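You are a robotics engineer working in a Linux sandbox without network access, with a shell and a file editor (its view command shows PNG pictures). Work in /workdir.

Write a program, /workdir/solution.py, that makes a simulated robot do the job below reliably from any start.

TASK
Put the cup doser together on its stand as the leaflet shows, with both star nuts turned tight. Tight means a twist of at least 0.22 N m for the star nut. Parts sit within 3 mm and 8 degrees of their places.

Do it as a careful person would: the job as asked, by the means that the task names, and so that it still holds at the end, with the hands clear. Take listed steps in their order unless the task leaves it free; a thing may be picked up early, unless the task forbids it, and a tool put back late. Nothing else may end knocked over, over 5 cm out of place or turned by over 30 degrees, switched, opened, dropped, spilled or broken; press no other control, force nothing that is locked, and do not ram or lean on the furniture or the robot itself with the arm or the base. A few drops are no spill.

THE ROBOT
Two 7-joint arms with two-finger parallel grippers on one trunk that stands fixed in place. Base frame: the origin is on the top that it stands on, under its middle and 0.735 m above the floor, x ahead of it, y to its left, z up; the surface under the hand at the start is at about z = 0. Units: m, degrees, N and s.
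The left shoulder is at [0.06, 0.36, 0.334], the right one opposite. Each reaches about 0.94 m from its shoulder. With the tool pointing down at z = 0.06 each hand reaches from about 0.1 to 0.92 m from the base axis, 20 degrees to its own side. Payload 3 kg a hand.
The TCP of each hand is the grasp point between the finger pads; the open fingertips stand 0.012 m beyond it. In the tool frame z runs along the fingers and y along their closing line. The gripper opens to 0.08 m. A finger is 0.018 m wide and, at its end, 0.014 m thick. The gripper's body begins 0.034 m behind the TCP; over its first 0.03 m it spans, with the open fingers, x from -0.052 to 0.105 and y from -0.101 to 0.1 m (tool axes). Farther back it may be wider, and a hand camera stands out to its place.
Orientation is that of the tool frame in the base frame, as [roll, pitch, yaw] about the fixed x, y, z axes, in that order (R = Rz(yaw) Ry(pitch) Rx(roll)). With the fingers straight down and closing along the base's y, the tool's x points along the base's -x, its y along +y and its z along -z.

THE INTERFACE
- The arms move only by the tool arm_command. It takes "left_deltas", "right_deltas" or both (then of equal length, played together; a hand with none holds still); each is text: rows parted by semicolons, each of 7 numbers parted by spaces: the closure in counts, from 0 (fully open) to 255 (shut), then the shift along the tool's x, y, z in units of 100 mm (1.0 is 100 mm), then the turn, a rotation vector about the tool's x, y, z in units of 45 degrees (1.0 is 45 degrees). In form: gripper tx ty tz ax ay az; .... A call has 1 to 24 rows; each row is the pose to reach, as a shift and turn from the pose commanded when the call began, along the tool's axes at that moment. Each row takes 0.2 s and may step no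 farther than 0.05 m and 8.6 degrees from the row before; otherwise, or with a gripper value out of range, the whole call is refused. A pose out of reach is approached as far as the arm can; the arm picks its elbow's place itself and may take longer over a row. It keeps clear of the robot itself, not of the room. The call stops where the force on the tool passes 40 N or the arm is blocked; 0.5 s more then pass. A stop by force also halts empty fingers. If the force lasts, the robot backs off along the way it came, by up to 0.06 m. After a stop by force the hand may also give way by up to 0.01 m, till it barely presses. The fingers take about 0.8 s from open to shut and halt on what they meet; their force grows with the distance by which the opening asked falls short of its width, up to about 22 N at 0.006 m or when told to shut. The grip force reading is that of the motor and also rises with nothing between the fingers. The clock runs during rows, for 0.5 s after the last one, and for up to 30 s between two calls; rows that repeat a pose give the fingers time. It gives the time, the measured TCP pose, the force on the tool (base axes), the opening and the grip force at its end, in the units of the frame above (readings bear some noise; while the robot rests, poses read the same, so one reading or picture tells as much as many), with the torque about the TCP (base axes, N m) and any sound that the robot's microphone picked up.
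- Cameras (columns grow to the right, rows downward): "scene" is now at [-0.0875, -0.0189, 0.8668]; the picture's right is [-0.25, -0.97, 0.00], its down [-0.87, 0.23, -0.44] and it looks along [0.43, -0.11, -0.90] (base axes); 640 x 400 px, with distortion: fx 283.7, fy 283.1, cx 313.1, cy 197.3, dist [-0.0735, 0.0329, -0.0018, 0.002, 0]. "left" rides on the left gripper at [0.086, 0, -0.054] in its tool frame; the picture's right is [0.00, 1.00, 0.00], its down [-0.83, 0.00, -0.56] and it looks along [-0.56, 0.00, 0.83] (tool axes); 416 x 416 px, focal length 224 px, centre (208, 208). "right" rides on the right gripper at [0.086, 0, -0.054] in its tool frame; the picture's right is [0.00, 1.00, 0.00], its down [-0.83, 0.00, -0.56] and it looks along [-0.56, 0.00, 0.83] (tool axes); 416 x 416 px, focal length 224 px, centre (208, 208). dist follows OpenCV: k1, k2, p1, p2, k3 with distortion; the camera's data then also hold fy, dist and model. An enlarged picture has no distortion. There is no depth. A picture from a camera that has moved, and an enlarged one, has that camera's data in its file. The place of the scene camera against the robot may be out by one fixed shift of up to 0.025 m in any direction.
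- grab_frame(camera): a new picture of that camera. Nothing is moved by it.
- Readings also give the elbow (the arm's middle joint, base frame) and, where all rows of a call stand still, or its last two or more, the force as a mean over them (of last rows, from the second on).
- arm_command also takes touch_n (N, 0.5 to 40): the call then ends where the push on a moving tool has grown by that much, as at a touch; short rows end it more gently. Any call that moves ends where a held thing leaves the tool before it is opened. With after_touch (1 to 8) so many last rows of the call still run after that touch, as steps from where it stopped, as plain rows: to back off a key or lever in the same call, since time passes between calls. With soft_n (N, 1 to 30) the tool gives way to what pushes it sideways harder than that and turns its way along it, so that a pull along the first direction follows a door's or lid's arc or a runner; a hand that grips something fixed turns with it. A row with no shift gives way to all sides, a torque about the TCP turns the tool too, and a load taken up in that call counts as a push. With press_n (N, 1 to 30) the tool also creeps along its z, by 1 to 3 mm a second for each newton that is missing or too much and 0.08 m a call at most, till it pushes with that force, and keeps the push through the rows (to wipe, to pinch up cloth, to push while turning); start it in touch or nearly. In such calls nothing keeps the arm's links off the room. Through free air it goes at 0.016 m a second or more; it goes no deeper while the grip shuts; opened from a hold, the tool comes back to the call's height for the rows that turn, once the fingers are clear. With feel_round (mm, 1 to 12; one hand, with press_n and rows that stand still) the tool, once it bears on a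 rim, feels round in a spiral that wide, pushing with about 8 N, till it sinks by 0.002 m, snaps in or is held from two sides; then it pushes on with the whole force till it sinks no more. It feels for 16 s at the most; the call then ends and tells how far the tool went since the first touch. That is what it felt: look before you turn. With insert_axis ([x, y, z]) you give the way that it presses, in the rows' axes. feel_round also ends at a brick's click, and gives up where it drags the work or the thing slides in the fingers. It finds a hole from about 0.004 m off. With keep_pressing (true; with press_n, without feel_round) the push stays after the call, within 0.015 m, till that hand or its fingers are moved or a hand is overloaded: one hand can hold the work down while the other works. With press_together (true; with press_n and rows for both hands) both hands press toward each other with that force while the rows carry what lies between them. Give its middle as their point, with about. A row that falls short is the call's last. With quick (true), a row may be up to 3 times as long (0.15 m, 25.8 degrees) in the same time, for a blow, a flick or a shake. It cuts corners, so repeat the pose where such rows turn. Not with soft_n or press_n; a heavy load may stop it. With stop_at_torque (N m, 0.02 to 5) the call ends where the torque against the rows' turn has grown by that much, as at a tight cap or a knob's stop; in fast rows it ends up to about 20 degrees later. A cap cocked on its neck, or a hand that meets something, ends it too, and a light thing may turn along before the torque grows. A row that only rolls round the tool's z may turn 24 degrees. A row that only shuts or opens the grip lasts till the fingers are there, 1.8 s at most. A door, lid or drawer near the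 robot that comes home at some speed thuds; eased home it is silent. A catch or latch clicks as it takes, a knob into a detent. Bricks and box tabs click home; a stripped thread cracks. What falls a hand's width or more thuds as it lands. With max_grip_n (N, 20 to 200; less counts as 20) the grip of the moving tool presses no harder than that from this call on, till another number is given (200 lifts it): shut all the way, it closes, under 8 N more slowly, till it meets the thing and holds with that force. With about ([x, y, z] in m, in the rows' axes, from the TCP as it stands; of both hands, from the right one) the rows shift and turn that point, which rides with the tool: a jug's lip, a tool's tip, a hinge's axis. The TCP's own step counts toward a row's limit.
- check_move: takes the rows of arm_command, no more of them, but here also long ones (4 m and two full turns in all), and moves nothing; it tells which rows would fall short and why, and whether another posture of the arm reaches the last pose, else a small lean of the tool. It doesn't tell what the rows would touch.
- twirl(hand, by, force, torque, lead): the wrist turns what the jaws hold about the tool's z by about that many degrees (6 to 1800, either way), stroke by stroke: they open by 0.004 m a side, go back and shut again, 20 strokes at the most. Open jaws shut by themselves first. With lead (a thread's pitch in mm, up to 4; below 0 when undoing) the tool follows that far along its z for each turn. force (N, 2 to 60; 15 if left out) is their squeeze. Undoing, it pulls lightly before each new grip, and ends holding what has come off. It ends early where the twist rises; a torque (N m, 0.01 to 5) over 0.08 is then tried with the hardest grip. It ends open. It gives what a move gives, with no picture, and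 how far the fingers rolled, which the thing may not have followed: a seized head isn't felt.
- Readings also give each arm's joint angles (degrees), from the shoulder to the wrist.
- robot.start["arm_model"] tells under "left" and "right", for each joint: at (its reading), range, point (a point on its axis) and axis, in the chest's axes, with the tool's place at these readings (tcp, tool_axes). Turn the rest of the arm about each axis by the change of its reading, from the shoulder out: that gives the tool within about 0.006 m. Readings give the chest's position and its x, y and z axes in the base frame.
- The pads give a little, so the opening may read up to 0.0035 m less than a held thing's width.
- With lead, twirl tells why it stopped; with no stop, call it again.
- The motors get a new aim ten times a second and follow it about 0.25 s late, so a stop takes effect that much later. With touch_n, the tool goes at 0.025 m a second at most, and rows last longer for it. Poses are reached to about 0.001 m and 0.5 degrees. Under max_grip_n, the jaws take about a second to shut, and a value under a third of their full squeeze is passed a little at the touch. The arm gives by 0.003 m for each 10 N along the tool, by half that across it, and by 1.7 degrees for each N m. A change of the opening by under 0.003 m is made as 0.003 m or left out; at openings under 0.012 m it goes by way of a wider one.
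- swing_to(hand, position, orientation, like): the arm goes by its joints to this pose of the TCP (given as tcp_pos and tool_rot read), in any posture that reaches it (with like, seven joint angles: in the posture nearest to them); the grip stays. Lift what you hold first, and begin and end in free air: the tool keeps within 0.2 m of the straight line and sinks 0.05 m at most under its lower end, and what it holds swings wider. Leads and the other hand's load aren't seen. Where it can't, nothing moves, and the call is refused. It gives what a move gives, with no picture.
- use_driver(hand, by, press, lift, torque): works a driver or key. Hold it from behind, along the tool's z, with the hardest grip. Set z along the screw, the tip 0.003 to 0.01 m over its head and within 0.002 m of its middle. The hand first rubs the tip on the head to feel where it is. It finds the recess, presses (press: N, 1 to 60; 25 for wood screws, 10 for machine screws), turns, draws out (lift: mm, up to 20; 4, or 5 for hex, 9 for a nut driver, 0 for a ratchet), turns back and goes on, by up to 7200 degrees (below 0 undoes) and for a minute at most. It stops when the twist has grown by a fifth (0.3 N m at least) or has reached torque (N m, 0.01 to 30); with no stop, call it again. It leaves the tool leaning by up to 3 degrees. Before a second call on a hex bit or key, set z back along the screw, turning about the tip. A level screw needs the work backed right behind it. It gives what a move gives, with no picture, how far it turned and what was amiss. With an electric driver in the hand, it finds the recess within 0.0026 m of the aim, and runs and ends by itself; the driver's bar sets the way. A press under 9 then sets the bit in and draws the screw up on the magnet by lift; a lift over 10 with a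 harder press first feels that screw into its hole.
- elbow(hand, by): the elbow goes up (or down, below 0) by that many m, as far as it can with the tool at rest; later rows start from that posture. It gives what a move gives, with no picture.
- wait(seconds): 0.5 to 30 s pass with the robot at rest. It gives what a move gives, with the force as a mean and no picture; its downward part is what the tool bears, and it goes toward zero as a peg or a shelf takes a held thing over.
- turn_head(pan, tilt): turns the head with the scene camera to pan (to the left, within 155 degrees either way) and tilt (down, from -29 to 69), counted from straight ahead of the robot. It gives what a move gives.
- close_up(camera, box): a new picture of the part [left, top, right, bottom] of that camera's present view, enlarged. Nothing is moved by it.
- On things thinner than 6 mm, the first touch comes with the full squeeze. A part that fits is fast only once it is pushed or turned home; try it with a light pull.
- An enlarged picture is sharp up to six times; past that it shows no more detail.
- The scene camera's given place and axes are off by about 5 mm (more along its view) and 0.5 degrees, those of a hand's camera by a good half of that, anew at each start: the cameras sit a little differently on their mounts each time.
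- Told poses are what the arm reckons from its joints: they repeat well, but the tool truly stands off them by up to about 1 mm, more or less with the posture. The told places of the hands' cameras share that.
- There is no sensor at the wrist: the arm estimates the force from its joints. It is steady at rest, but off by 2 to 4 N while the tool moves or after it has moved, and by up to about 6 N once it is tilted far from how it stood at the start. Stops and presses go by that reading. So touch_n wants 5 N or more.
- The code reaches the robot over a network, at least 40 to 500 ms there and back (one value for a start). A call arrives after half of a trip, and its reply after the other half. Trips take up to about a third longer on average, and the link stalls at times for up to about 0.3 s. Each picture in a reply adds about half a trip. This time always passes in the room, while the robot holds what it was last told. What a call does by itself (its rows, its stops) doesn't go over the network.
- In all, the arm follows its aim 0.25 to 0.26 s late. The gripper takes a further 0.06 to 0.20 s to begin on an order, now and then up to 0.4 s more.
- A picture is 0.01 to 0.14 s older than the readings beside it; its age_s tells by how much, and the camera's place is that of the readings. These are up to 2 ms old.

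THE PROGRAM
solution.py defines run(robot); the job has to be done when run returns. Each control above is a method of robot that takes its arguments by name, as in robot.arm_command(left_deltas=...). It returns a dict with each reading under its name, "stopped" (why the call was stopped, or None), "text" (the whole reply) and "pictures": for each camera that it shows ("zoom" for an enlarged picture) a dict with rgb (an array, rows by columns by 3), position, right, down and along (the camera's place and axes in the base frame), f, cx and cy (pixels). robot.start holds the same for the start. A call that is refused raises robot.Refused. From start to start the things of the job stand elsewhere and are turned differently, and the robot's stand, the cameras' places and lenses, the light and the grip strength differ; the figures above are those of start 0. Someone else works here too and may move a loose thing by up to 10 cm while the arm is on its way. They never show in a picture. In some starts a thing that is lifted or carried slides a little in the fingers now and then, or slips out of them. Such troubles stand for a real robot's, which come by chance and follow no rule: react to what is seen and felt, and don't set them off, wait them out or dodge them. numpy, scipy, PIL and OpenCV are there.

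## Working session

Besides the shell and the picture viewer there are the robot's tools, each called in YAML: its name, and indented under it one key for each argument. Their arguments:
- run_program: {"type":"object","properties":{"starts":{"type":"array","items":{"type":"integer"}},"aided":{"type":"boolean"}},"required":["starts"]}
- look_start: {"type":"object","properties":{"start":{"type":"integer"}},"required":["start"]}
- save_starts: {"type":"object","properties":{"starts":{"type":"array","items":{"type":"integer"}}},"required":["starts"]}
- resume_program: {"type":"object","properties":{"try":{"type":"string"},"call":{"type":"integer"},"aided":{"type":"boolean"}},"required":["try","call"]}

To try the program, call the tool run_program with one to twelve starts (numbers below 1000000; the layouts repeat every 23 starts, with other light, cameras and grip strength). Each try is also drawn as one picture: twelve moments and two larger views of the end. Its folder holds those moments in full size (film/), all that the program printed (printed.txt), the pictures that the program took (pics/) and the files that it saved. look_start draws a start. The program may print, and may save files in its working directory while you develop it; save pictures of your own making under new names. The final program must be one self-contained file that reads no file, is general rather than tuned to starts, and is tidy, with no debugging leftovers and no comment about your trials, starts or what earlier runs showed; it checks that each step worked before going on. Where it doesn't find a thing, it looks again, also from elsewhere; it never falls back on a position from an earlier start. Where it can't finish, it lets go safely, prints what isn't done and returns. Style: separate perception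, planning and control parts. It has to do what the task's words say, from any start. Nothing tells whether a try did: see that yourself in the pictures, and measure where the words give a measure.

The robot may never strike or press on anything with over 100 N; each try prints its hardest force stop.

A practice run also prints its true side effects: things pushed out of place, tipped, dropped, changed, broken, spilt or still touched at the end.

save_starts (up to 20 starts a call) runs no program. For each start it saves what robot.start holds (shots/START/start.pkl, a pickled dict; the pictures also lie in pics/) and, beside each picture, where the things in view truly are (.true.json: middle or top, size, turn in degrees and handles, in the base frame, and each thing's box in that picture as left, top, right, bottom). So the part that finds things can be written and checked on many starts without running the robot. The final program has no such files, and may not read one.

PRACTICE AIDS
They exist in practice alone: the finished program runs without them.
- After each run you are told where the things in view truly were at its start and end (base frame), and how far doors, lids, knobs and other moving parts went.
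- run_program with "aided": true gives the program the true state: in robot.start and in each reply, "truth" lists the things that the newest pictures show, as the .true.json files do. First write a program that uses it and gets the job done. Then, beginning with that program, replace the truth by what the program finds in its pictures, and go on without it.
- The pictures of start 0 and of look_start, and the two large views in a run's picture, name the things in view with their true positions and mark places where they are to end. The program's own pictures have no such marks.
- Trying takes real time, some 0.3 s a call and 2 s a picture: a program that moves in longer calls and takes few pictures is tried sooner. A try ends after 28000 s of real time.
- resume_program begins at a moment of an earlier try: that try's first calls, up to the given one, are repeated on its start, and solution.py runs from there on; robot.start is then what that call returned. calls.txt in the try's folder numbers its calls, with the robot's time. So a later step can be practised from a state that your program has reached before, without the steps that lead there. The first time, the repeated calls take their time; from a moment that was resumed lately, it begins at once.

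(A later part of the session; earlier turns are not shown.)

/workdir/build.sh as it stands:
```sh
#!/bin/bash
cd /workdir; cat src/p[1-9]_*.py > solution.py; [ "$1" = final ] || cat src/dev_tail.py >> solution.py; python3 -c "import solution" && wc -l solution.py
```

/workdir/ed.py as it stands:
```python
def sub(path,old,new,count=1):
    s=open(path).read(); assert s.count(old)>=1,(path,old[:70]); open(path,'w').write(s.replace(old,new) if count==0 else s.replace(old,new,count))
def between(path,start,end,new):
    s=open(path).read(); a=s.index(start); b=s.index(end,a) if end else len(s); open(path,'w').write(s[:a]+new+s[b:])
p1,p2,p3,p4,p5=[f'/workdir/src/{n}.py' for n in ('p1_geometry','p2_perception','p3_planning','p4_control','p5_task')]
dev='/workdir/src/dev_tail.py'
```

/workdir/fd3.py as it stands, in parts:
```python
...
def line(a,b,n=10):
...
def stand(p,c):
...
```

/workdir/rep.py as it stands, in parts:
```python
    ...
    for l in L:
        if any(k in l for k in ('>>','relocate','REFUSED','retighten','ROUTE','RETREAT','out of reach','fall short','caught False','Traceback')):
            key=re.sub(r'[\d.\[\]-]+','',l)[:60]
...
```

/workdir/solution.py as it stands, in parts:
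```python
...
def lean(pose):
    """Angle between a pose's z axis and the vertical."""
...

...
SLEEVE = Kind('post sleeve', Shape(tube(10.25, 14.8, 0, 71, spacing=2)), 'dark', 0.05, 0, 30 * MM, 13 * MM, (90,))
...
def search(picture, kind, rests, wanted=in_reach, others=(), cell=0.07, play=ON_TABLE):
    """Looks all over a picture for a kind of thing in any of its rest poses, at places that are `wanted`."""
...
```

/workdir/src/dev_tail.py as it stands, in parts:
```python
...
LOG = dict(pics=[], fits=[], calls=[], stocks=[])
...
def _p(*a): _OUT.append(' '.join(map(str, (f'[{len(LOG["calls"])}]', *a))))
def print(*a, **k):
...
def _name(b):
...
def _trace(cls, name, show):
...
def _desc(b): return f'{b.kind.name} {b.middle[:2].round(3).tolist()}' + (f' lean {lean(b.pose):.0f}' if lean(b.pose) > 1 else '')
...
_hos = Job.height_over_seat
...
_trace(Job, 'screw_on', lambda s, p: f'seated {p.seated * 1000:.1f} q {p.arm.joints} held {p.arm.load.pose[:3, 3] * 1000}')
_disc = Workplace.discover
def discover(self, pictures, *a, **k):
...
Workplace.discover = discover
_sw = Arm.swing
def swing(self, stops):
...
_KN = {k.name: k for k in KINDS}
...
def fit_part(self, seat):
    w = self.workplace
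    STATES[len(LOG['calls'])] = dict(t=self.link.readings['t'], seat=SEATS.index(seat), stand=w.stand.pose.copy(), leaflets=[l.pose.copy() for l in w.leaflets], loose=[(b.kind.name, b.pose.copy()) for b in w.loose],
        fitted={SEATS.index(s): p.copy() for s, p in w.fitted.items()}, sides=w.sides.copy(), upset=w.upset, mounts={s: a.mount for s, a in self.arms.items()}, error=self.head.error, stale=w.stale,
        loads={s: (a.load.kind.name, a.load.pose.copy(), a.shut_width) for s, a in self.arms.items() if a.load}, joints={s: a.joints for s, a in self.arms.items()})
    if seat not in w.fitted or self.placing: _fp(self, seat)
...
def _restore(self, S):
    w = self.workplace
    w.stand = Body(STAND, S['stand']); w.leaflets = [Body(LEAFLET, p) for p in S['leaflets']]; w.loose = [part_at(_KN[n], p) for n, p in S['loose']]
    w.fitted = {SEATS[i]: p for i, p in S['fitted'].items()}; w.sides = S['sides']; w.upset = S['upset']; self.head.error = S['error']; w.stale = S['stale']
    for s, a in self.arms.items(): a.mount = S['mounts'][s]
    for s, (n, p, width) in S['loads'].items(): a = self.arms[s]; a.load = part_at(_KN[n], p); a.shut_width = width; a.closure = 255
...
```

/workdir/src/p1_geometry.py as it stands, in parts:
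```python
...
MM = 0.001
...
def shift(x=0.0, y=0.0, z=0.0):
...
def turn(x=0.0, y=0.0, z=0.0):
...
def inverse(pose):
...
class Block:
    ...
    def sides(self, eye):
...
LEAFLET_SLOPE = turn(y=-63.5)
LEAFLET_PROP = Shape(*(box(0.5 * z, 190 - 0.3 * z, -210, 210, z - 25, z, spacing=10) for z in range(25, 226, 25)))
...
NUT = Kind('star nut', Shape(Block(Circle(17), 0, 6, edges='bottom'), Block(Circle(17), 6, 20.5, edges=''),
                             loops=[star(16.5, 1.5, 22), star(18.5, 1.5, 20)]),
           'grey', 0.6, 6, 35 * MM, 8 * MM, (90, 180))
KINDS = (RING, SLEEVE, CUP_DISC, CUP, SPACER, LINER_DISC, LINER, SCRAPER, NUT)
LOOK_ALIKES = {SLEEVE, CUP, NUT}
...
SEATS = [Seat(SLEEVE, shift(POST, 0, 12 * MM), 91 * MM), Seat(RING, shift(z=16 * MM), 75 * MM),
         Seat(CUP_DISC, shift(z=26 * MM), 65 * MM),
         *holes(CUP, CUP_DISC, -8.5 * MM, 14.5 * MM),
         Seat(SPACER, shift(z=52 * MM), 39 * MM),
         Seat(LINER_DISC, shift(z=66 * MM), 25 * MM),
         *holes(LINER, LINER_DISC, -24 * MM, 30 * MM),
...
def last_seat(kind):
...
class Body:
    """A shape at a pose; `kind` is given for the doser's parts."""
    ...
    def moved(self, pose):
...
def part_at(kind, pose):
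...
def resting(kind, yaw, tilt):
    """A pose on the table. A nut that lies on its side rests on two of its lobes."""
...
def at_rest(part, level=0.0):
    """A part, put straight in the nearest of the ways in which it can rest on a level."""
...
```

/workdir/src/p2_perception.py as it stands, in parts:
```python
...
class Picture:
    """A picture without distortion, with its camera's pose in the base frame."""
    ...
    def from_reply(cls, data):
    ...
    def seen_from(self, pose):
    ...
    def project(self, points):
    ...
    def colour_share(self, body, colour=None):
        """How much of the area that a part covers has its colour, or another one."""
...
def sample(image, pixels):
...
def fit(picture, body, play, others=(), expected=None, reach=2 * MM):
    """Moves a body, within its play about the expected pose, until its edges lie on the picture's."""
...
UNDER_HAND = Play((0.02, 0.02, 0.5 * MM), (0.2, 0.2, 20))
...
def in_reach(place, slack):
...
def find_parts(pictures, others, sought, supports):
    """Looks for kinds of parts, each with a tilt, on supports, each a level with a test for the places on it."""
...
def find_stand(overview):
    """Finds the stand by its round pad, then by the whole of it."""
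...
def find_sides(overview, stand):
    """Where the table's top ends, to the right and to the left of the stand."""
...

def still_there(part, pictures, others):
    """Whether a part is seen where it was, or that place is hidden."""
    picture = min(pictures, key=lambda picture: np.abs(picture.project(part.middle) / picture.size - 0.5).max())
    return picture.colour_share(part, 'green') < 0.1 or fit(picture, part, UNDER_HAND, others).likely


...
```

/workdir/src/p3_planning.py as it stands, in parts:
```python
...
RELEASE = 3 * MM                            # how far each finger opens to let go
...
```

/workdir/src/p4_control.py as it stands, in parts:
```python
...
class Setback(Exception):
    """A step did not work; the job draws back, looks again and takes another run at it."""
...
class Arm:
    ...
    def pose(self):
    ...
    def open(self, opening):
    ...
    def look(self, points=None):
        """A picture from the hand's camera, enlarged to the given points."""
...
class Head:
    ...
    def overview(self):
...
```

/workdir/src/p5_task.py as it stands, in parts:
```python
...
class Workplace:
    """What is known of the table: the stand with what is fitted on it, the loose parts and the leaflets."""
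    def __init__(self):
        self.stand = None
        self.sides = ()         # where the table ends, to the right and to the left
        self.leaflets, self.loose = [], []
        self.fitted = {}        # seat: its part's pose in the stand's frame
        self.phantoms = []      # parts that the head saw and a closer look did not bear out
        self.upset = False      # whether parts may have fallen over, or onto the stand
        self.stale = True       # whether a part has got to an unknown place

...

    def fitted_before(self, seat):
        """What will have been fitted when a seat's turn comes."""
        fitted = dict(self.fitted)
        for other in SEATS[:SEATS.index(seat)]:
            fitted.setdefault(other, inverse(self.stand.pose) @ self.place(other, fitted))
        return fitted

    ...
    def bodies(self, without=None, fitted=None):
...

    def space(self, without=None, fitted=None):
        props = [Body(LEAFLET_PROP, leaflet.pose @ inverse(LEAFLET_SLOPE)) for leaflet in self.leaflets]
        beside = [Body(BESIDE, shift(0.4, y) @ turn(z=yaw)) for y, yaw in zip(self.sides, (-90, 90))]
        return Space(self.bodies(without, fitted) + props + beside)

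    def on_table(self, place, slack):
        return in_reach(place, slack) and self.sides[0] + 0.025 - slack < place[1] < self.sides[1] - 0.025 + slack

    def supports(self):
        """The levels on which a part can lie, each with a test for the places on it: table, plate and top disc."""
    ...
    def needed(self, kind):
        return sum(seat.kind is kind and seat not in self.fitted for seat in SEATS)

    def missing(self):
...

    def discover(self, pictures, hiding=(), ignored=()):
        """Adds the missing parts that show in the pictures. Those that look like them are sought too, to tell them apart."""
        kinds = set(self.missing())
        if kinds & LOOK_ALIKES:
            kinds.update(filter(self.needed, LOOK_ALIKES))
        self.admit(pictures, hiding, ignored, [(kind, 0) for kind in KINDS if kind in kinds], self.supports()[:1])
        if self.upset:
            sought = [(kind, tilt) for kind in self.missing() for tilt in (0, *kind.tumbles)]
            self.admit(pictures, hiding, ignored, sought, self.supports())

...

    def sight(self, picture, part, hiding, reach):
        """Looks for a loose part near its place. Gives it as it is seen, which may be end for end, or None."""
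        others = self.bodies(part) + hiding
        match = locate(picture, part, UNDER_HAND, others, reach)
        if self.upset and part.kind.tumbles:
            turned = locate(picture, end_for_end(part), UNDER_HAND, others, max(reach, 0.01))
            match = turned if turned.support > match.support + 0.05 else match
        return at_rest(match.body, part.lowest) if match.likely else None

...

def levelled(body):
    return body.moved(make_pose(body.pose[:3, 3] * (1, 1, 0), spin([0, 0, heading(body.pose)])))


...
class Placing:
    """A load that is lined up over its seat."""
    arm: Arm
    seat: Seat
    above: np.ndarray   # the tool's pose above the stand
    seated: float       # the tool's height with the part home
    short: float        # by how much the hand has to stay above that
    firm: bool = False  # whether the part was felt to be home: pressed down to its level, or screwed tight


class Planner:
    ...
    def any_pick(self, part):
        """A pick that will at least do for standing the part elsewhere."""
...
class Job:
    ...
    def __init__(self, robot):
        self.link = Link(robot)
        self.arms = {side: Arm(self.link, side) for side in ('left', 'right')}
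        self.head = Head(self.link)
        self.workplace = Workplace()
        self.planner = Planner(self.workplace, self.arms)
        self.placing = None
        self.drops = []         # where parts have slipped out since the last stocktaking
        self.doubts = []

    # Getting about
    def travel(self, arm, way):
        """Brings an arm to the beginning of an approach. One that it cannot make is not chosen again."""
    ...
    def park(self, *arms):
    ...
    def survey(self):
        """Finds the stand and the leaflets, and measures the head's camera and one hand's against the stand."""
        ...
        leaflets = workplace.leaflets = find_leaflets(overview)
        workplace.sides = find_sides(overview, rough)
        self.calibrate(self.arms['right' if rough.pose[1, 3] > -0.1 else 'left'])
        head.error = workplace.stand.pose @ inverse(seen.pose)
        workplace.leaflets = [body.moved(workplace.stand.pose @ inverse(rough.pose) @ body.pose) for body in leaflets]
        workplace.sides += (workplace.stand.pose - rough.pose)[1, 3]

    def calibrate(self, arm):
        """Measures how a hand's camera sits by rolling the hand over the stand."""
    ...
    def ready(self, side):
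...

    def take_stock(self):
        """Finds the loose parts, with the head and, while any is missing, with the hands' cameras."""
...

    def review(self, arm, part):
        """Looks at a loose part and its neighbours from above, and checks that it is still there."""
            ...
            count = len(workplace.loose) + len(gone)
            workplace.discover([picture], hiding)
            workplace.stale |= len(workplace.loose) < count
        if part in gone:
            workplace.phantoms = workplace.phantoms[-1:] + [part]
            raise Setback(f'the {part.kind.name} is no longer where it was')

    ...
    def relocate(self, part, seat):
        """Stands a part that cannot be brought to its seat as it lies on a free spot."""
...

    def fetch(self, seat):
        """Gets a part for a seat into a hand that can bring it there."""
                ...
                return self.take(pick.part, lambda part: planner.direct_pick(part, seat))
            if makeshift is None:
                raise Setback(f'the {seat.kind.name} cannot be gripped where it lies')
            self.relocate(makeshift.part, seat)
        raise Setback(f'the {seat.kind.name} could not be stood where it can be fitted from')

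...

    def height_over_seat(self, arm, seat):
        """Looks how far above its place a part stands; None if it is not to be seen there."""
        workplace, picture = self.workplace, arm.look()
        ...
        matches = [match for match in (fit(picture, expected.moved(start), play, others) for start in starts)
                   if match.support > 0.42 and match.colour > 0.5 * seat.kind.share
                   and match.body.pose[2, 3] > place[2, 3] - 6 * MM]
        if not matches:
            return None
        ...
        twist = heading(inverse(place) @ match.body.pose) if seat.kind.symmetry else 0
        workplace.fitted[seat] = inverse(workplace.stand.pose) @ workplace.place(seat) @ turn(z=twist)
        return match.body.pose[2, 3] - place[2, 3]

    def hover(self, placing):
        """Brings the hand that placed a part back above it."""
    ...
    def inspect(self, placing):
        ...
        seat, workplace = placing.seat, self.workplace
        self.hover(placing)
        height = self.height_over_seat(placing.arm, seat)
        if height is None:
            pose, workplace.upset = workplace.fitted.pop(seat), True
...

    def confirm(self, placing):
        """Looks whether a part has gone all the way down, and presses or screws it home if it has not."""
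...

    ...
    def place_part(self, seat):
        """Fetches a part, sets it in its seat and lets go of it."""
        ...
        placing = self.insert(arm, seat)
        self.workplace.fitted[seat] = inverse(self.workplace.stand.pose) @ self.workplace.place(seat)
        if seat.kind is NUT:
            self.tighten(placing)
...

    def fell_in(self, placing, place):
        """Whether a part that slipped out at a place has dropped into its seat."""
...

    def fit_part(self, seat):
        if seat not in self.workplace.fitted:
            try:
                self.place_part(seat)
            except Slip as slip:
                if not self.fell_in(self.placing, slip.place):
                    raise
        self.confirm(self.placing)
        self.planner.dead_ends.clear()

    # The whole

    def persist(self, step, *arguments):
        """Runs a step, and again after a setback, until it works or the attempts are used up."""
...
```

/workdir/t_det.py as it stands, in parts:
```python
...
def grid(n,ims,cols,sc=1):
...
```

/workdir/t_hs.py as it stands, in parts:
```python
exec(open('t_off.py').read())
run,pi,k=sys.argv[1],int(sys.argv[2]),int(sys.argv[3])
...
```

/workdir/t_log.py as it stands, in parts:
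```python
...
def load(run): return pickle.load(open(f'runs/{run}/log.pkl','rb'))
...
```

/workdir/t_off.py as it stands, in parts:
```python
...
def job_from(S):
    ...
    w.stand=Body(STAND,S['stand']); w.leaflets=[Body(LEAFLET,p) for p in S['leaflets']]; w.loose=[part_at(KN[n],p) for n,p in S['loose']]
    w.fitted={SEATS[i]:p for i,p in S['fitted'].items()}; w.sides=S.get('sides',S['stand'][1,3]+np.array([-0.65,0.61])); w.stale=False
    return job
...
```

View /workdir/v/a.png

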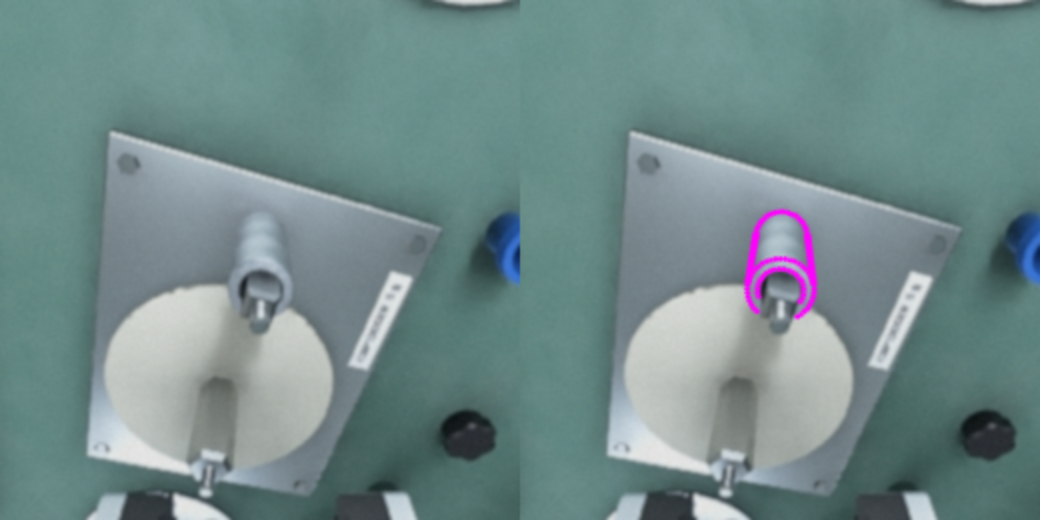

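View /workdir/v/b.png

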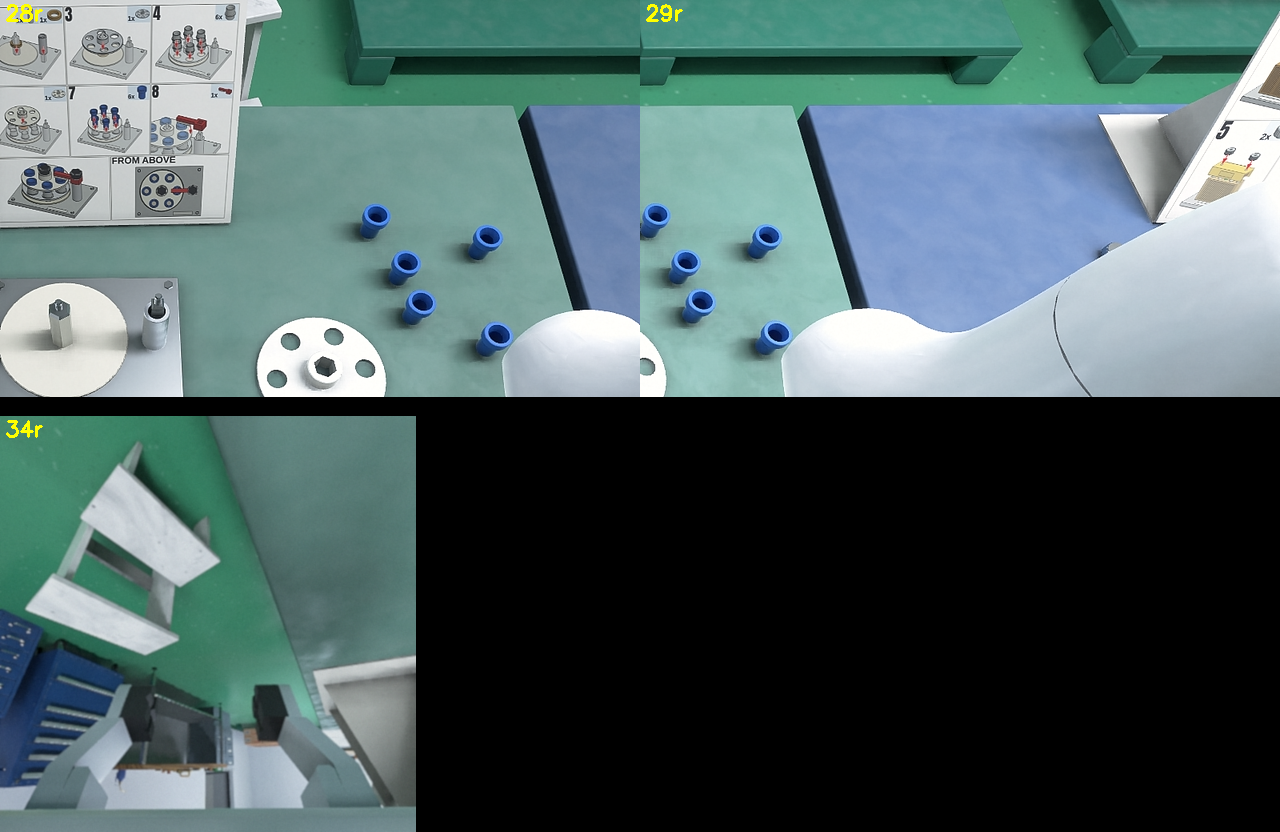

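```bash
cd /workdir && cat t_sides.py | head -30; ls v/*.pkl | head -20
```

```text
exec(open('t_det.py').read().split("if __name__")[0])
for s in range(12):
    L=pickle.load(open(f'runs/007_start{s}/log.pkl','rb'))
    pic=Picture.from_reply(L[0]['pic']); st=find_stand(pic).body
    r=find_sides(pic,st); print(s,r.round(3),(r-st.pose[1,3]).round(3),round(r[1]-r[0],3))
v/det0.pkl
v/det1.pkl
v/det10.pkl
v/det11.pkl
v/det2.pkl
v/det3.pkl
v/det4.pkl
v/det5.pkl
v/det6.pkl
v/det7.pkl
v/det8.pkl
v/det9.pkl
v/lay0.pkl
v/lay1.pkl
v/lay10.pkl
v/lay11.pkl
v/lay2.pkl
v/lay3.pkl
v/lay4.pkl
v/lay5.pkl
```

```bash
cd /workdir && cat > t_front.py <<'E'
exec(open('t_det.py').read().split("if __name__")[0])
ims=[]
for s in range(12):
    L=pickle.load(open(f'runs/007_start{s}/log.pkl','rb'))
    pic=Picture.from_reply(L[0]['pic']); st=find_stand(pic).body
    pic=pic.seen_from(levelled(st).pose@inverse(st.pose)@pic.pose) if 'levelled' in globals() else pic
    r=find_sides(pic,st)
    xs=np.arange(0.95,-0.4,-0.004); ys=np.arange(r[1]+0.05,r[0]-0.05,-0.004)
    g=np.stack(np.broadcast_arrays(xs[:,None],ys[None],0),-1); im=sample(pic.rgb,pic.project(g)).copy()
    for x in (0.8,0.7,0,-0.1,-0.2): cv2.line(im,(0,int((0.95-x)/0.004)),(12,int((0.95-x)/0.004)),(255,0,0))
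    cv2.putText(im,f'{s} {st.pose[0,3]:.3f}',(20,330),0,0.6,(255,255,0),2)
    ims.append(im[:,:330])
grid('v/a.png',ims,4,1)
E
python3 t_front.py
```

```text
(no output)
```

View /workdir/v/a.png

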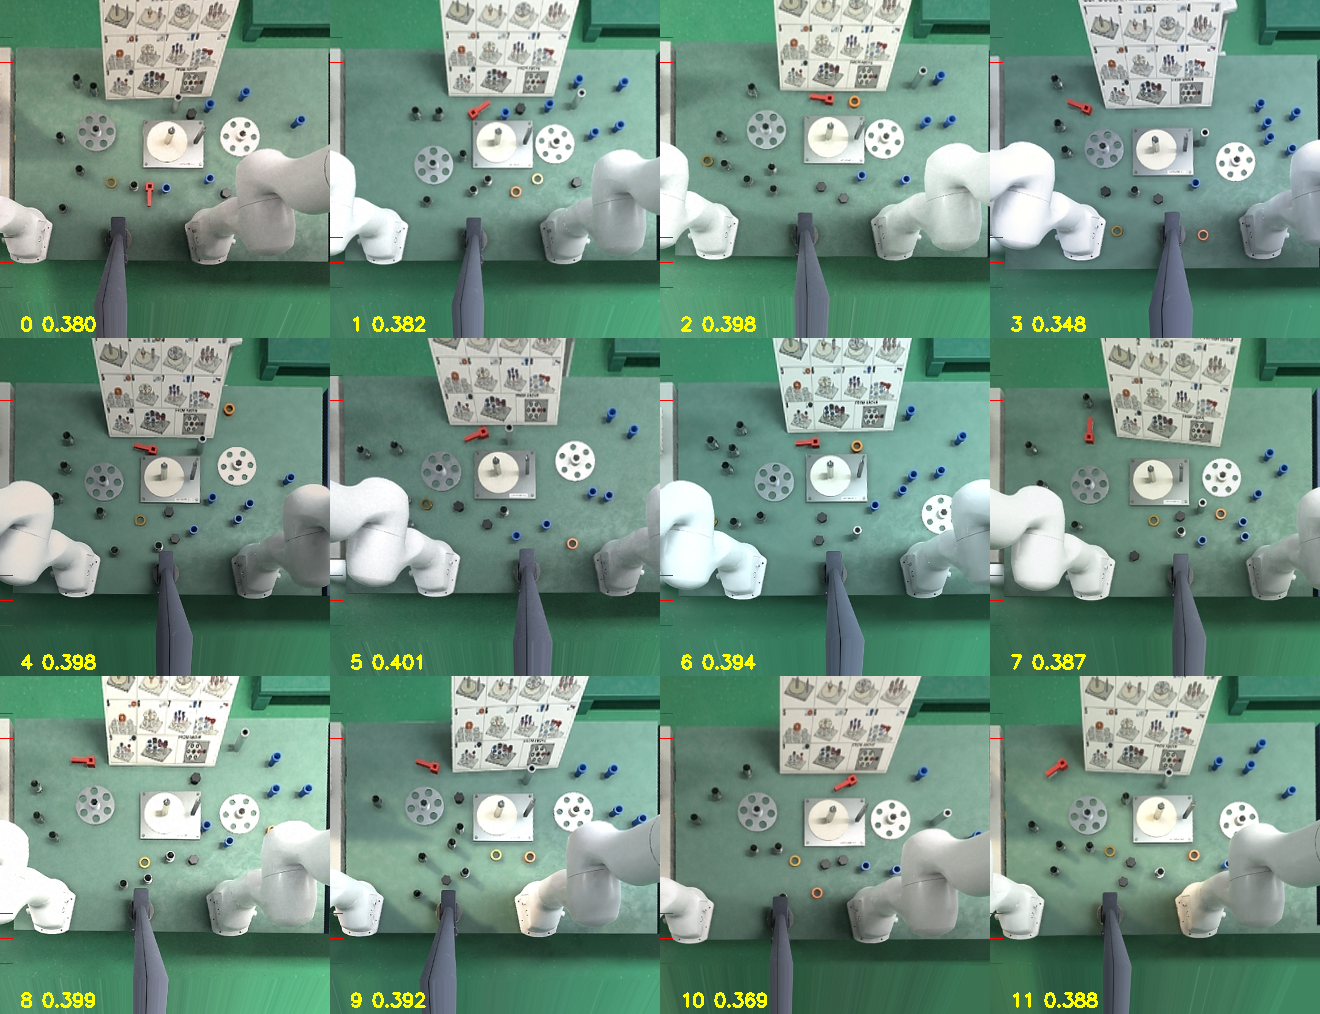

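```bash
cd /workdir && python3 - <<'E'
from ed import *
sub(p2,"def still_there(",'''def find_far_edge(overview, stand, sides):
    """Where the table's top ends beyond the stand: at the sharpest change of colour that runs across it."""
    xs = stand.pose[0, 3] + np.arange(0.25, 0.5, 0.005)
    grid = np.stack(np.broadcast_arrays(xs[:, None], np.linspace(*sides, 100), 0), -1)
    colours = sample(overview.smooth, overview.project(grid))
    return xs[1 + np.quantile(np.linalg.norm(colours[2:] - colours[:-2], axis=2), 0.4, axis=1).argmax()]


def still_there(''')
E
./build.sh; cat > t_front.py <<'E'
exec(open('t_det.py').read().split("if __name__")[0])
for s in range(12):
    L=pickle.load(open(f'runs/007_start{s}/log.pkl','rb'))
    pic=Picture.from_reply(L[0]['pic']); st=find_stand(pic).body
    r=find_sides(pic,st); f=find_far_edge(pic,st,r); print(s,round(f,3),round(f-st.pose[0,3],3),end=' | ')
E
head -12 t_det.py; python3 t_front.py
```

```text
2356 solution.py
import sys,time,pickle,json,re
exec(open('src/p1_geometry.py').read()+open('src/p2_perception.py').read())
def draw(pic,bodies,others=(),sc=1.0,labels=None):
    im=cv2.resize(pic.rgb,None,fx=sc,fy=sc,interpolation=cv2.INTER_CUBIC) if sc!=1 else pic.rgb.copy()
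    for i,b in enumerate(bodies):
        P,_,_=pic.edges(b,others)
        for u in pic.project(P): cv2.circle(im,tuple((((u+.5)*sc-.5)*8).astype(int)),4,(255,0,255),-1,cv2.LINE_AA,3)
        if labels: cv2.putText(im,labels[i],tuple((pic.project(b.middle)*sc+[-20,-22]).astype(int)),0,0.4,(255,255,0))
    return im
def grid(n,ims,cols,sc=1):
    h=max(i.shape[0] for i in ims);w=max(i.shape[1] for i in ims)
    ims=[np.pad(i,((0,h-i.shape[0]),(0,w-i.shape[1]),(0,0))) for i in ims]
0 0.76 0.38 | 1 0.757 0.375 | 2 0.783 0.385 | 3 0.728 0.38 | 4 0.768 0.37 | 5 0.796 0.395 | 6 0.774 0.38 | 7 0.752 0.365 | 8 0.784 0.385 | 9 0.767 0.375 | 10 0.754 0.385 | 11 0.758 0.37 | 
```

```bash
cd /workdir && cp -r src src_022 && python3 - <<'E'
from ed import *
sub(p5,"""        self.leaflets, self.loose = [], []
        self.fitted = {}        # seat: its part's pose in the stand's frame
        self.phantoms = []      # parts that the head saw and a closer look did not bear out
""","""        self.far_edge = 0.0
        self.leaflets, self.loose = [], []
        self.fitted = {}        # seat: its part's pose in the stand's frame
        self.questioned = None  # a seat in which its part was not seen
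""")
sub(p5,"""    def space(self, without=None, fitted=None):
        props = [Body(LEAFLET_PROP, leaflet.pose @ inverse(LEAFLET_SLOPE)) for leaflet in self.leaflets]
        beside =""","""    def props(self):
        return [Body(LEAFLET_PROP, leaflet.pose @ inverse(LEAFLET_SLOPE)) for leaflet in self.leaflets]

    def space(self, without=None, fitted=None):
        beside =""")
sub(p5,"self.bodies(without, fitted) + props + beside","self.bodies(without, fitted) + self.props() + beside")
sub(p5,"""        return in_reach(place, slack) and self.sides[0] + 0.025 - slack < place[1] < self.sides[1] - 0.025 + slack
""","""        margin = min(place[1] - self.sides[0], self.sides[1] - place[1], self.far_edge - place[0])
        return in_reach(place, slack) and margin > 0.025 - slack
""")
sub(p5,"return sum(seat.kind is kind and seat not in self.fitted for seat in SEATS)","return sum(seat.kind is kind and (seat not in self.fitted or seat is self.questioned) for seat in SEATS)")
between(p5,"    def discover(self","    def sight(self",'''    def discover(self, pictures, hiding=()):
        """Yields the parts that show in the pictures, the plainest first, for as long as their kind is missing."""
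        kinds = set(self.missing())
        if kinds & LOOK_ALIKES:
            kinds.update(filter(self.needed, LOOK_ALIKES))
        yield from self.candidates(pictures, hiding, [(kind, 0) for kind in KINDS if kind in kinds], self.supports()[:1])
        if self.upset:
            sought = [(kind, tilt) for kind in self.missing() for tilt in (0, *kind.tumbles)]
            yield from self.candidates(pictures, hiding, sought, self.supports())

    def candidates(self, pictures, hiding, sought, supports):
        for match in find_parts(pictures, [*self.bodies(), *self.props(), *hiding], sought, supports):
            if match.body.kind in self.missing():
                level = min((level for level, _ in supports), key=lambda level: abs(level - match.body.lowest))
                yield at_rest(match.body, level)

''')
sub(p5,"""    firm: bool = False  # whether the part was felt to be home: pressed down to its level, or screwed tight
""","""    firm: bool = False  # whether the part was felt to be home: pressed down to its level, or screwed tight
    slipped: bool = False
""")
sub(p5,"""        self.drops = []         # where parts have slipped out since the last stocktaking
""","""        self.drops = []         # where parts have slipped out since the last stocktaking
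        self.wary = False       # whether parts that turn up are to be checked from nearby
""")
sub(p5,"""        workplace.sides = find_sides(overview, rough)
""","""        workplace.sides = find_sides(overview, rough)
        workplace.far_edge = find_far_edge(overview, rough, workplace.sides)
""")
sub(p5,"""        workplace.sides += (workplace.stand.pose - rough.pose)[1, 3]
""","""        workplace.sides += (workplace.stand.pose - rough.pose)[1, 3]
        workplace.far_edge += (workplace.stand.pose - rough.pose)[0, 3]
""")
between(p5,"    def take_stock(self","    def review(self",'''    def look_at(self, place, distance):
        """Brings a hand's camera to where it sees the table around a place. Gives that arm, or None."""
        view = self.planner.view(place, distance)
        if view is None:
            return None
        arm = self.ready(view.side)
        self.travel(arm, view)
        return arm

    def examine(self, part):
        """Looks at a loose part from nearby, and forgets it if it is not there."""
        arm = self.look_at(part.middle, 0.22)
        seen = arm and self.workplace.sight(arm.look(), part, [arm.fingers], 0.015)
        if seen:
            part.pose = seen.pose
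        else:
            self.workplace.loose.remove(part)

    def add_parts(self, pictures, hiding=()):
        for part in self.workplace.discover(pictures, hiding):
            self.workplace.loose.append(part)
            if self.wary:
                self.examine(part)

    def take_stock(self):
        """Finds the loose parts, with the head and, while any is missing, with the hands' cameras."""
        workplace = self.workplace
        self.park(*self.arms.values())
        tiles = self.head.tiles()
        workplace.loose = [part for part in workplace.loose if still_there(part, tiles, workplace.bodies(part))]
        self.add_parts(tiles)
        for x, y in self.drops + self.LOOKOUTS:
            place = np.array([x, np.clip(y, *workplace.sides + (0.13, -0.13)), 0])
            if arm := workplace.missing() and self.look_at(place, 0.32):
                self.add_parts([arm.look()], [arm.fingers])
        workplace.upset |= bool(workplace.missing())
        workplace.stale, self.wary, self.drops = False, True, []

''')
sub(p5,"""            workplace.discover([picture], hiding)
""","""            for found in workplace.discover([picture], hiding):
                workplace.loose.append(found)
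""")
sub(p5,"""            workplace.phantoms = workplace.phantoms[-1:] + [part]
""","")
sub(p5,"""            if makeshift is None:
                raise Setback(""","""            if makeshift is None:
                self.make_room(parts[0])
                raise Setback(""")
sub(p5,"""    def fetch(self, seat):""",'''    def make_room(self, part):
        """Has a closer look at a part that cannot be gripped, and moves its nearest neighbour away."""
        loose = self.workplace.loose
        self.examine(part)
        if part in loose and not self.planner.any_pick(part):
            distances = {other: np.linalg.norm(other.middle - part.middle) - other.shape.radius for other in loose}
            for other in sorted(loose, key=distances.get):
                if other is not part and distances[other] < 0.1 and self.planner.any_pick(other):
                    return self.relocate(other, last_seat(other.kind))
        return None

    def fetch(self, seat):''')
sub(p5,'''    def height_over_seat(self, arm, seat):
        """Looks how far above its place a part stands; None if it is not to be seen there."""''','''    def height_over_seat(self, arm, seat, plainly=False):
        """Looks how far above its place a part stands; None if it is not to be seen there, or not `plainly`."""''')
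sub(p5,"""                   if match.support > 0.42 and match.colour > 0.5 * seat.kind.share
                   and match.body.pose[2, 3] > place[2, 3] - 6 * MM]
""","""                   if match.support > 0.3 and match.body.pose[2, 3] > place[2, 3] - 6 * MM
                   and (not plainly or match.support > 0.42 and match.colour > 0.5 * seat.kind.share)]
""")
between(p5,"        self.hover(placing)\n        height = self.height_over_seat(placing.arm, seat)\n        if height is None:","    def confirm(self",'''        workplace.questioned = None
        self.hover(placing)
        height = self.height_over_seat(placing.arm, seat, plainly=placing.slipped)
        if height is None:
            workplace.questioned, workplace.upset = seat, True
            self.take_stock()
            if seat.kind not in workplace.missing():
                del workplace.fitted[seat]
                raise Setback(f'the {seat.kind.name} lies beside its seat')
            workplace.questioned, placing.slipped = None, False
            self.hover(placing)
            height = self.height_over_seat(placing.arm, seat)
        return height

''')
sub(p5,"""        self.workplace.fitted[seat] = inverse(self.workplace.stand.pose) @ self.workplace.place(seat)
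        if seat.kind is NUT:""","""        self.workplace.fill(seat)
        if seat.kind is NUT:""")
sub(p5,"""        workplace.fitted[seat] = inverse(workplace.stand.pose) @ workplace.place(seat) @ turn(z=twist)
""","""        workplace.fill(seat, twist)
""")
sub(p5,"""    def fitted_before(self, seat):""","""    def fill(self, seat, twist=0):
        self.fitted[seat] = inverse(self.stand.pose) @ self.place(seat) @ turn(z=twist)

    def fitted_before(self, seat):""")
between(p5,"    def fell_in(self","        self.confirm(self.placing)",'''    def fit_part(self, seat):
        """Puts a part in its seat and checks it. One that slips out right over its seat may have dropped into it."""
        if seat not in self.workplace.fitted:
            try:
                self.place_part(seat)
            except Slip as slip:
                if self.placing is None or np.hypot(*slip.place - self.placing.above[:2, 3]) > 0.015:
                    raise
                self.placing.slipped = True
                self.drops.append(slip.place)
                self.workplace.fill(seat)
                self.placing.arm.open(seat.kind.width + 2 * RELEASE)
''')
# dev tail
between(dev,"_disc = Workplace.discover","_sw = Arm.swing",'''_cand = Workplace.candidates
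def candidates(self, pictures, hiding, sought, supports):
    before = [(_name(b), b.pose.copy()) for b in self.bodies()]; missing = [k_.name for k_ in self.missing()]; found = []
    LOG['stocks'].append(dict(pics=[p.index for p in pictures], before=before, missing=missing, found=found)); t = time.process_time()
    for b in _cand(self, pictures, hiding, sought, supports):
        found.append((b.kind.name, b.pose.copy())); yield b
    if sought: _p('  discover', [p.index for p in pictures], len(supports), [_desc(part_at(_KN[n], p)) for n, p in found], 'missing', [k.name for k in self.missing()], 'cpu', round(time.process_time() - t))
Workplace.candidates = candidates
_trace(Job, 'examine', lambda s, part: _desc(part))
_trace(Job, 'make_room', lambda s, part: _desc(part))
''')
sub(dev,"""def height_over_seat(self, arm, seat):
    h = _hos(self, arm, seat);""","""def height_over_seat(self, arm, seat, plainly=False):
    h = _hos(self, arm, seat, plainly);""")
sub(dev,"sides=w.sides.copy(),","sides=w.sides.copy(), far=w.far_edge,")
sub(dev,"w.sides = S['sides'];","w.sides = S['sides']; w.far_edge = S.get('far', S['stand'][0, 3] + 0.38); self.wary = True;")
sub('t_off.py',"w.stale=False","w.stale=False; w.far_edge=S['stand'][0,3]+0.38")
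sub('rep.py',"('>>','relocate',","('>>','relocate','examine ','make_room',")
E
grep -n "questioned\|phantom\|ignored" src/p5_task.py; ./build.sh; sed -n '/def review/,/def measure_load/p' src/p5_task.py
```

```text
16:        self.questioned = None  # a seat in which its part was not seen
70:        return sum(seat.kind is kind and (seat not in self.fitted or seat is self.questioned) for seat in SEATS)
675:        workplace.questioned = None
679:            workplace.questioned, workplace.upset = seat, True
684:            workplace.questioned, placing.slipped = None, False
2401 solution.py
    def review(self, arm, part):
        """Looks at a loose part and its neighbours from above, and checks that it is still there."""
        workplace, picture, hiding = self.workplace, arm.look(), [arm.fingers]
        gone = []
        for body in sorted(workplace.loose, key=lambda body: body is not part):
            if body is part or (apart(body.pose, part.pose)[0] < 0.2
                                and picture.edges(body, workplace.bodies(body) + hiding)[2] > 0.8):
                seen = workplace.sight(picture, body, hiding, 0.015)
                if seen:
                    body.pose = seen.pose
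                else:
                    gone.append(body)
        if gone:
            workplace.loose = [body for body in workplace.loose if body not in gone]
            count = len(workplace.loose) + len(gone)
            for found in workplace.discover([picture], hiding):
                workplace.loose.append(found)
            workplace.stale |= len(workplace.loose) < count
        if part in gone:
            raise Setback(f'the {part.kind.name} is no longer where it was')

    def measure_load(self, arm, picture):
```

```bash
cd /workdir && python3 - <<'E'
from ed import *
sub(p5,"""            if seat.kind not in workplace.missing():
                del workplace.fitted[seat]
                raise Setback(f'the {seat.kind.name} lies beside its seat')
            workplace.questioned, placing.slipped = None, False
""","""            found = seat.kind not in workplace.missing()
            workplace.questioned, placing.slipped = None, False
            if found:
                del workplace.fitted[seat]
                raise Setback(f'the {seat.kind.name} lies beside its seat')
""")
E
cat > chk.py <<'E'
import dis,builtins,types,solution as s,re
def walk(c):
    yield c
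    for k in c.co_consts:
        if isinstance(k,types.CodeType): yield from walk(k)
src=open('solution.py').read()
for c in walk(compile(src,'s','exec')):
    for i in dis.get_instructions(c):
        if i.opname=='LOAD_GLOBAL' and not hasattr(s,i.argval) and not hasattr(builtins,i.argval): print('undefined',c.co_name,i.argval)
for a in sorted(set(re.findall(r'(?:self|workplace|planner|arm|placing|head)\.([a-z_]+)\b',src))):
    if not re.search(rf'def {a}\b|self\.{a}\b[^\n]*=|\b{a}:',src): print('attr?',a)
main=src.split('# ---- development only')[0]
for n in re.findall(r'def (\w+)',main)+re.findall(r'^([A-Z_]+) =',main,re.M):
    if len(re.findall(rf'\b{n}\b',main))<2 and not n.startswith('__'): print('unused',n)
E
./build.sh; python3 chk.py; cat > t_y.py <<'E'
exec(open('t_off.py').read())
L=pickle.load(open('runs/022_start3/log.pkl','rb')); S=L['states'][min(L['states'])]; job=job_from(S); w=job.workplace
tiles=[Picture(cv2.imdecode(p['jpg'],1),p['pose'],p['focal'],p['centre']) for p in L['pics'][26:34]]
w.fill(SEATS[0]); w.loose=[b for b in w.loose if b.kind is not SLEEVE]; w.questioned=SEATS[0]; w.upset=True
w.loose=[part for part in w.loose if still_there(part,tiles,w.bodies(part))]
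print([k.name for k in w.missing()]); t=time.time()
for b in w.discover(tiles): print(b.kind.name,b.middle,lean(b.pose)); w.loose.append(b)
print(time.time()-t)
for b in w.loose:
    v=job.planner.view(b.middle,0.22); print(b.kind.name[:8],v and (v.side[0],round(v.cost,1),round(v.poses[0][2,3],2)),end='; ')
E
python3 t_y.py
```

```text
2402 solution.py
['post sleeve', 'star nut']
star nut [ 0.364 -0.072  0.029] 89.99999999999999
152.52769303321838
thrust r None; cup disc ('r', np.float64(3.2), np.float64(0.15)); liner di ('l', np.float64(4.9), np.float64(0.14)); cup line ('r', np.float64(3.8), np.float64(0.15)); cup line ('r', np.float64(4.3), np.float64(0.15)); scraper ('r', np.float64(4.5), np.float64(0.12)); cup line ('r', np.float64(4.2), np.float64(0.15)); dose spa None; cup line ('r', np.float64(3.7), np.float64(0.15)); cup line ('r', np.float64(4.8), np.float64(0.15)); cup line ('r', np.float64(3.5), np.float64(0.15)); dosing c ('r', np.float64(4.0), np.float64(0.13)); dosing c ('l', np.float64(4.5), np.float64(0.15)); dosing c ('r', np.float64(3.9), np.float64(0.13)); dosing c ('r', np.float64(3.2), np.float64(0.15)); dosing c ('l', np.float64(7.8), np.float64(0.13)); dosing c ('l', np.float64(5.2), np.float64(0.15)); star nut ('r', np.float64(3.0), np.float64(0.14)); star nut ('r', np.float64(3.9), np.float64(0.16)); 
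```

```bash
cd /workdir && cat > t_y.py <<'E'
exec(open('t_off.py').read())
L=pickle.load(open('runs/022_start3/log.pkl','rb')); S=L['states'][min(L['states'])]; job=job_from(S); w=job.workplace
tiles=[Picture(cv2.imdecode(p['jpg'],1),p['pose'],p['focal'],p['centre']) for p in L['pics'][26:34]]
ims=[]
ph=part_at(NUT,resting(NUT,0,90)); ph=ph.moved(shift(*np.array([0.364,-0.072,0.029])-ph.middle)@ph.pose)
for part in [b for b in w.loose if b.kind is NUT]+[ph]:
    pic=min(tiles,key=lambda picture: np.abs(picture.project(part.middle)/picture.size-0.5).max())
    print(part.middle,pic.colour_share(part,'green'),fit(pic,part,UNDER_HAND,w.bodies(part)).shown)
    c=pic.project(part.middle).astype(int); im=pic.rgb.copy(); cv2.circle(im,tuple(c),2,(255,0,255)); x,y=np.clip(c-70,0,None); ims.append(cv2.resize(im[y:y+140,x:x+140],(420,420)))
cv2.imwrite('v/a.png',np.hstack(ims)[...,::-1])
E
python3 t_y.py; grep -n "star nut" runs/022_start3/dev.txt | cut -c1-200 | head
```

```text
[0.144 0.055 0.01 ] 0.1748879 0.0
[0.211 0.215 0.01 ] 0.1367713 1.0
[ 0.364 -0.072  0.029] 0.1579652 0.618421052631579
13:[41]   discover [4, 5, 6, 7, 8, 9, 10, 11] ['thrust ring [0.022, 0.22]', 'cup disc [0.351, 0.269]', 'liner disc [0.294, -0.254]', 'cup liner [0.505, -0.345]', 'cup liner [0.47, -0.483]', 'scraper [
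23:[62]   discover [15] [] missing ['dosing cup', 'star nut']
25:[72]   discover [16] ['dosing cup [0.237, 0.498]', 'dosing cup [0.291, 0.565]'] missing ['star nut']
27:[77]   discover [17] ['star nut [0.144, 0.055]'] missing []
28:[77] relocate star nut [0.178, 0.263] t=149.8 real=203 cpu=48
31:[93]   locate p18 sight star nut sup 0.59 shown 1.00 col 0.97 d [-1.44 -0.42 -0.15] r [ 0.07  0.05 -0.28]
33:[93] grip right star nut [0.177, 0.262] cost 6.4 tilt 24 q [ 33.6  33.5  39.6 126.1  -3.7  13.1 -53.5] t=183.4 real=237 cpu=51
34:[95]   locate p19 sight star nut sup 0.72 shown 1.00 col 1.00 d [ 0.44 -0.74  0.47] r [ 0.05  0.01 -0.03]
35:[99]   fit p20 measure_load star nut sup 0.69 shown 1.00 col 1.00 d [-0.25  0.29  0.53] r [ 0.08 -0.07  0.17]
36:[99]   locate p20 measure_load star nut sup 0.69 shown 1.00 col 1.00 d [ 0.25 -0.47  0.75] r [ 0.14 -0.11 -0.34]
```

View /workdir/v/a.png

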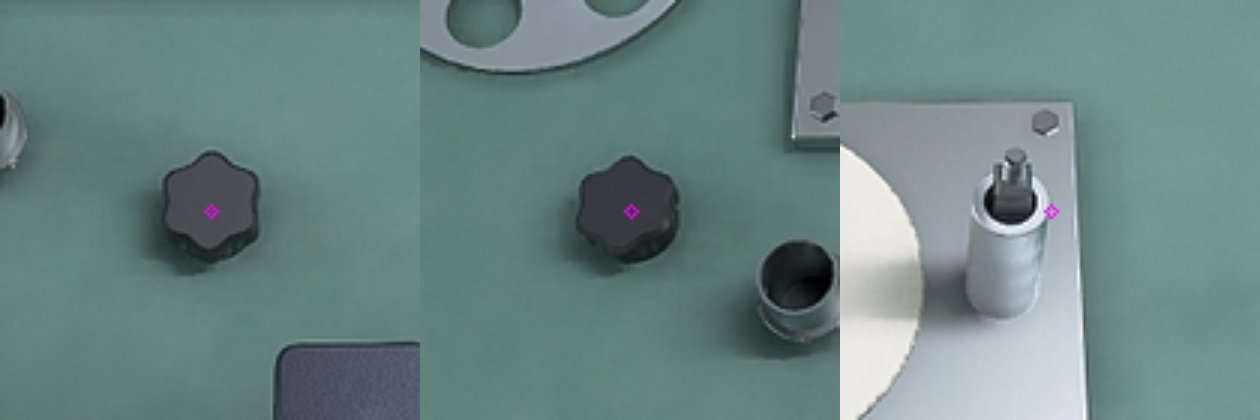

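```bash
cd /workdir && python3 - <<'E'
from ed import *
sub(p2,"""    return picture.colour_share(part, 'green') < 0.1 or fit(picture, part, UNDER_HAND, others).likely
""","""    match = fit(picture, part, UNDER_HAND, others)
    return match.likely or match.shown <= 0.3 or picture.colour_share(part, 'green') < 0.1
""")
sub(p5,"""        arm = self.look_at(part.middle, 0.22)
        seen = arm and self.workplace.sight(arm.look(), part, [arm.fingers], 0.015)
        if seen:
            part.pose = seen.pose
        else:
            self.workplace.loose.remove(part)
""","""        arm = self.look_at(part.middle, 0.22) or self.look_at(part.middle, 0.32)
        seen = self.workplace.sight(arm.look(), part, [arm.fingers], 0.015) if arm else part
        if seen:
            part.pose = seen.pose
        else:
            self.workplace.loose.remove(part)
""")
E
./build.sh; python3 chk.py
```

```text
2403 solution.py
```

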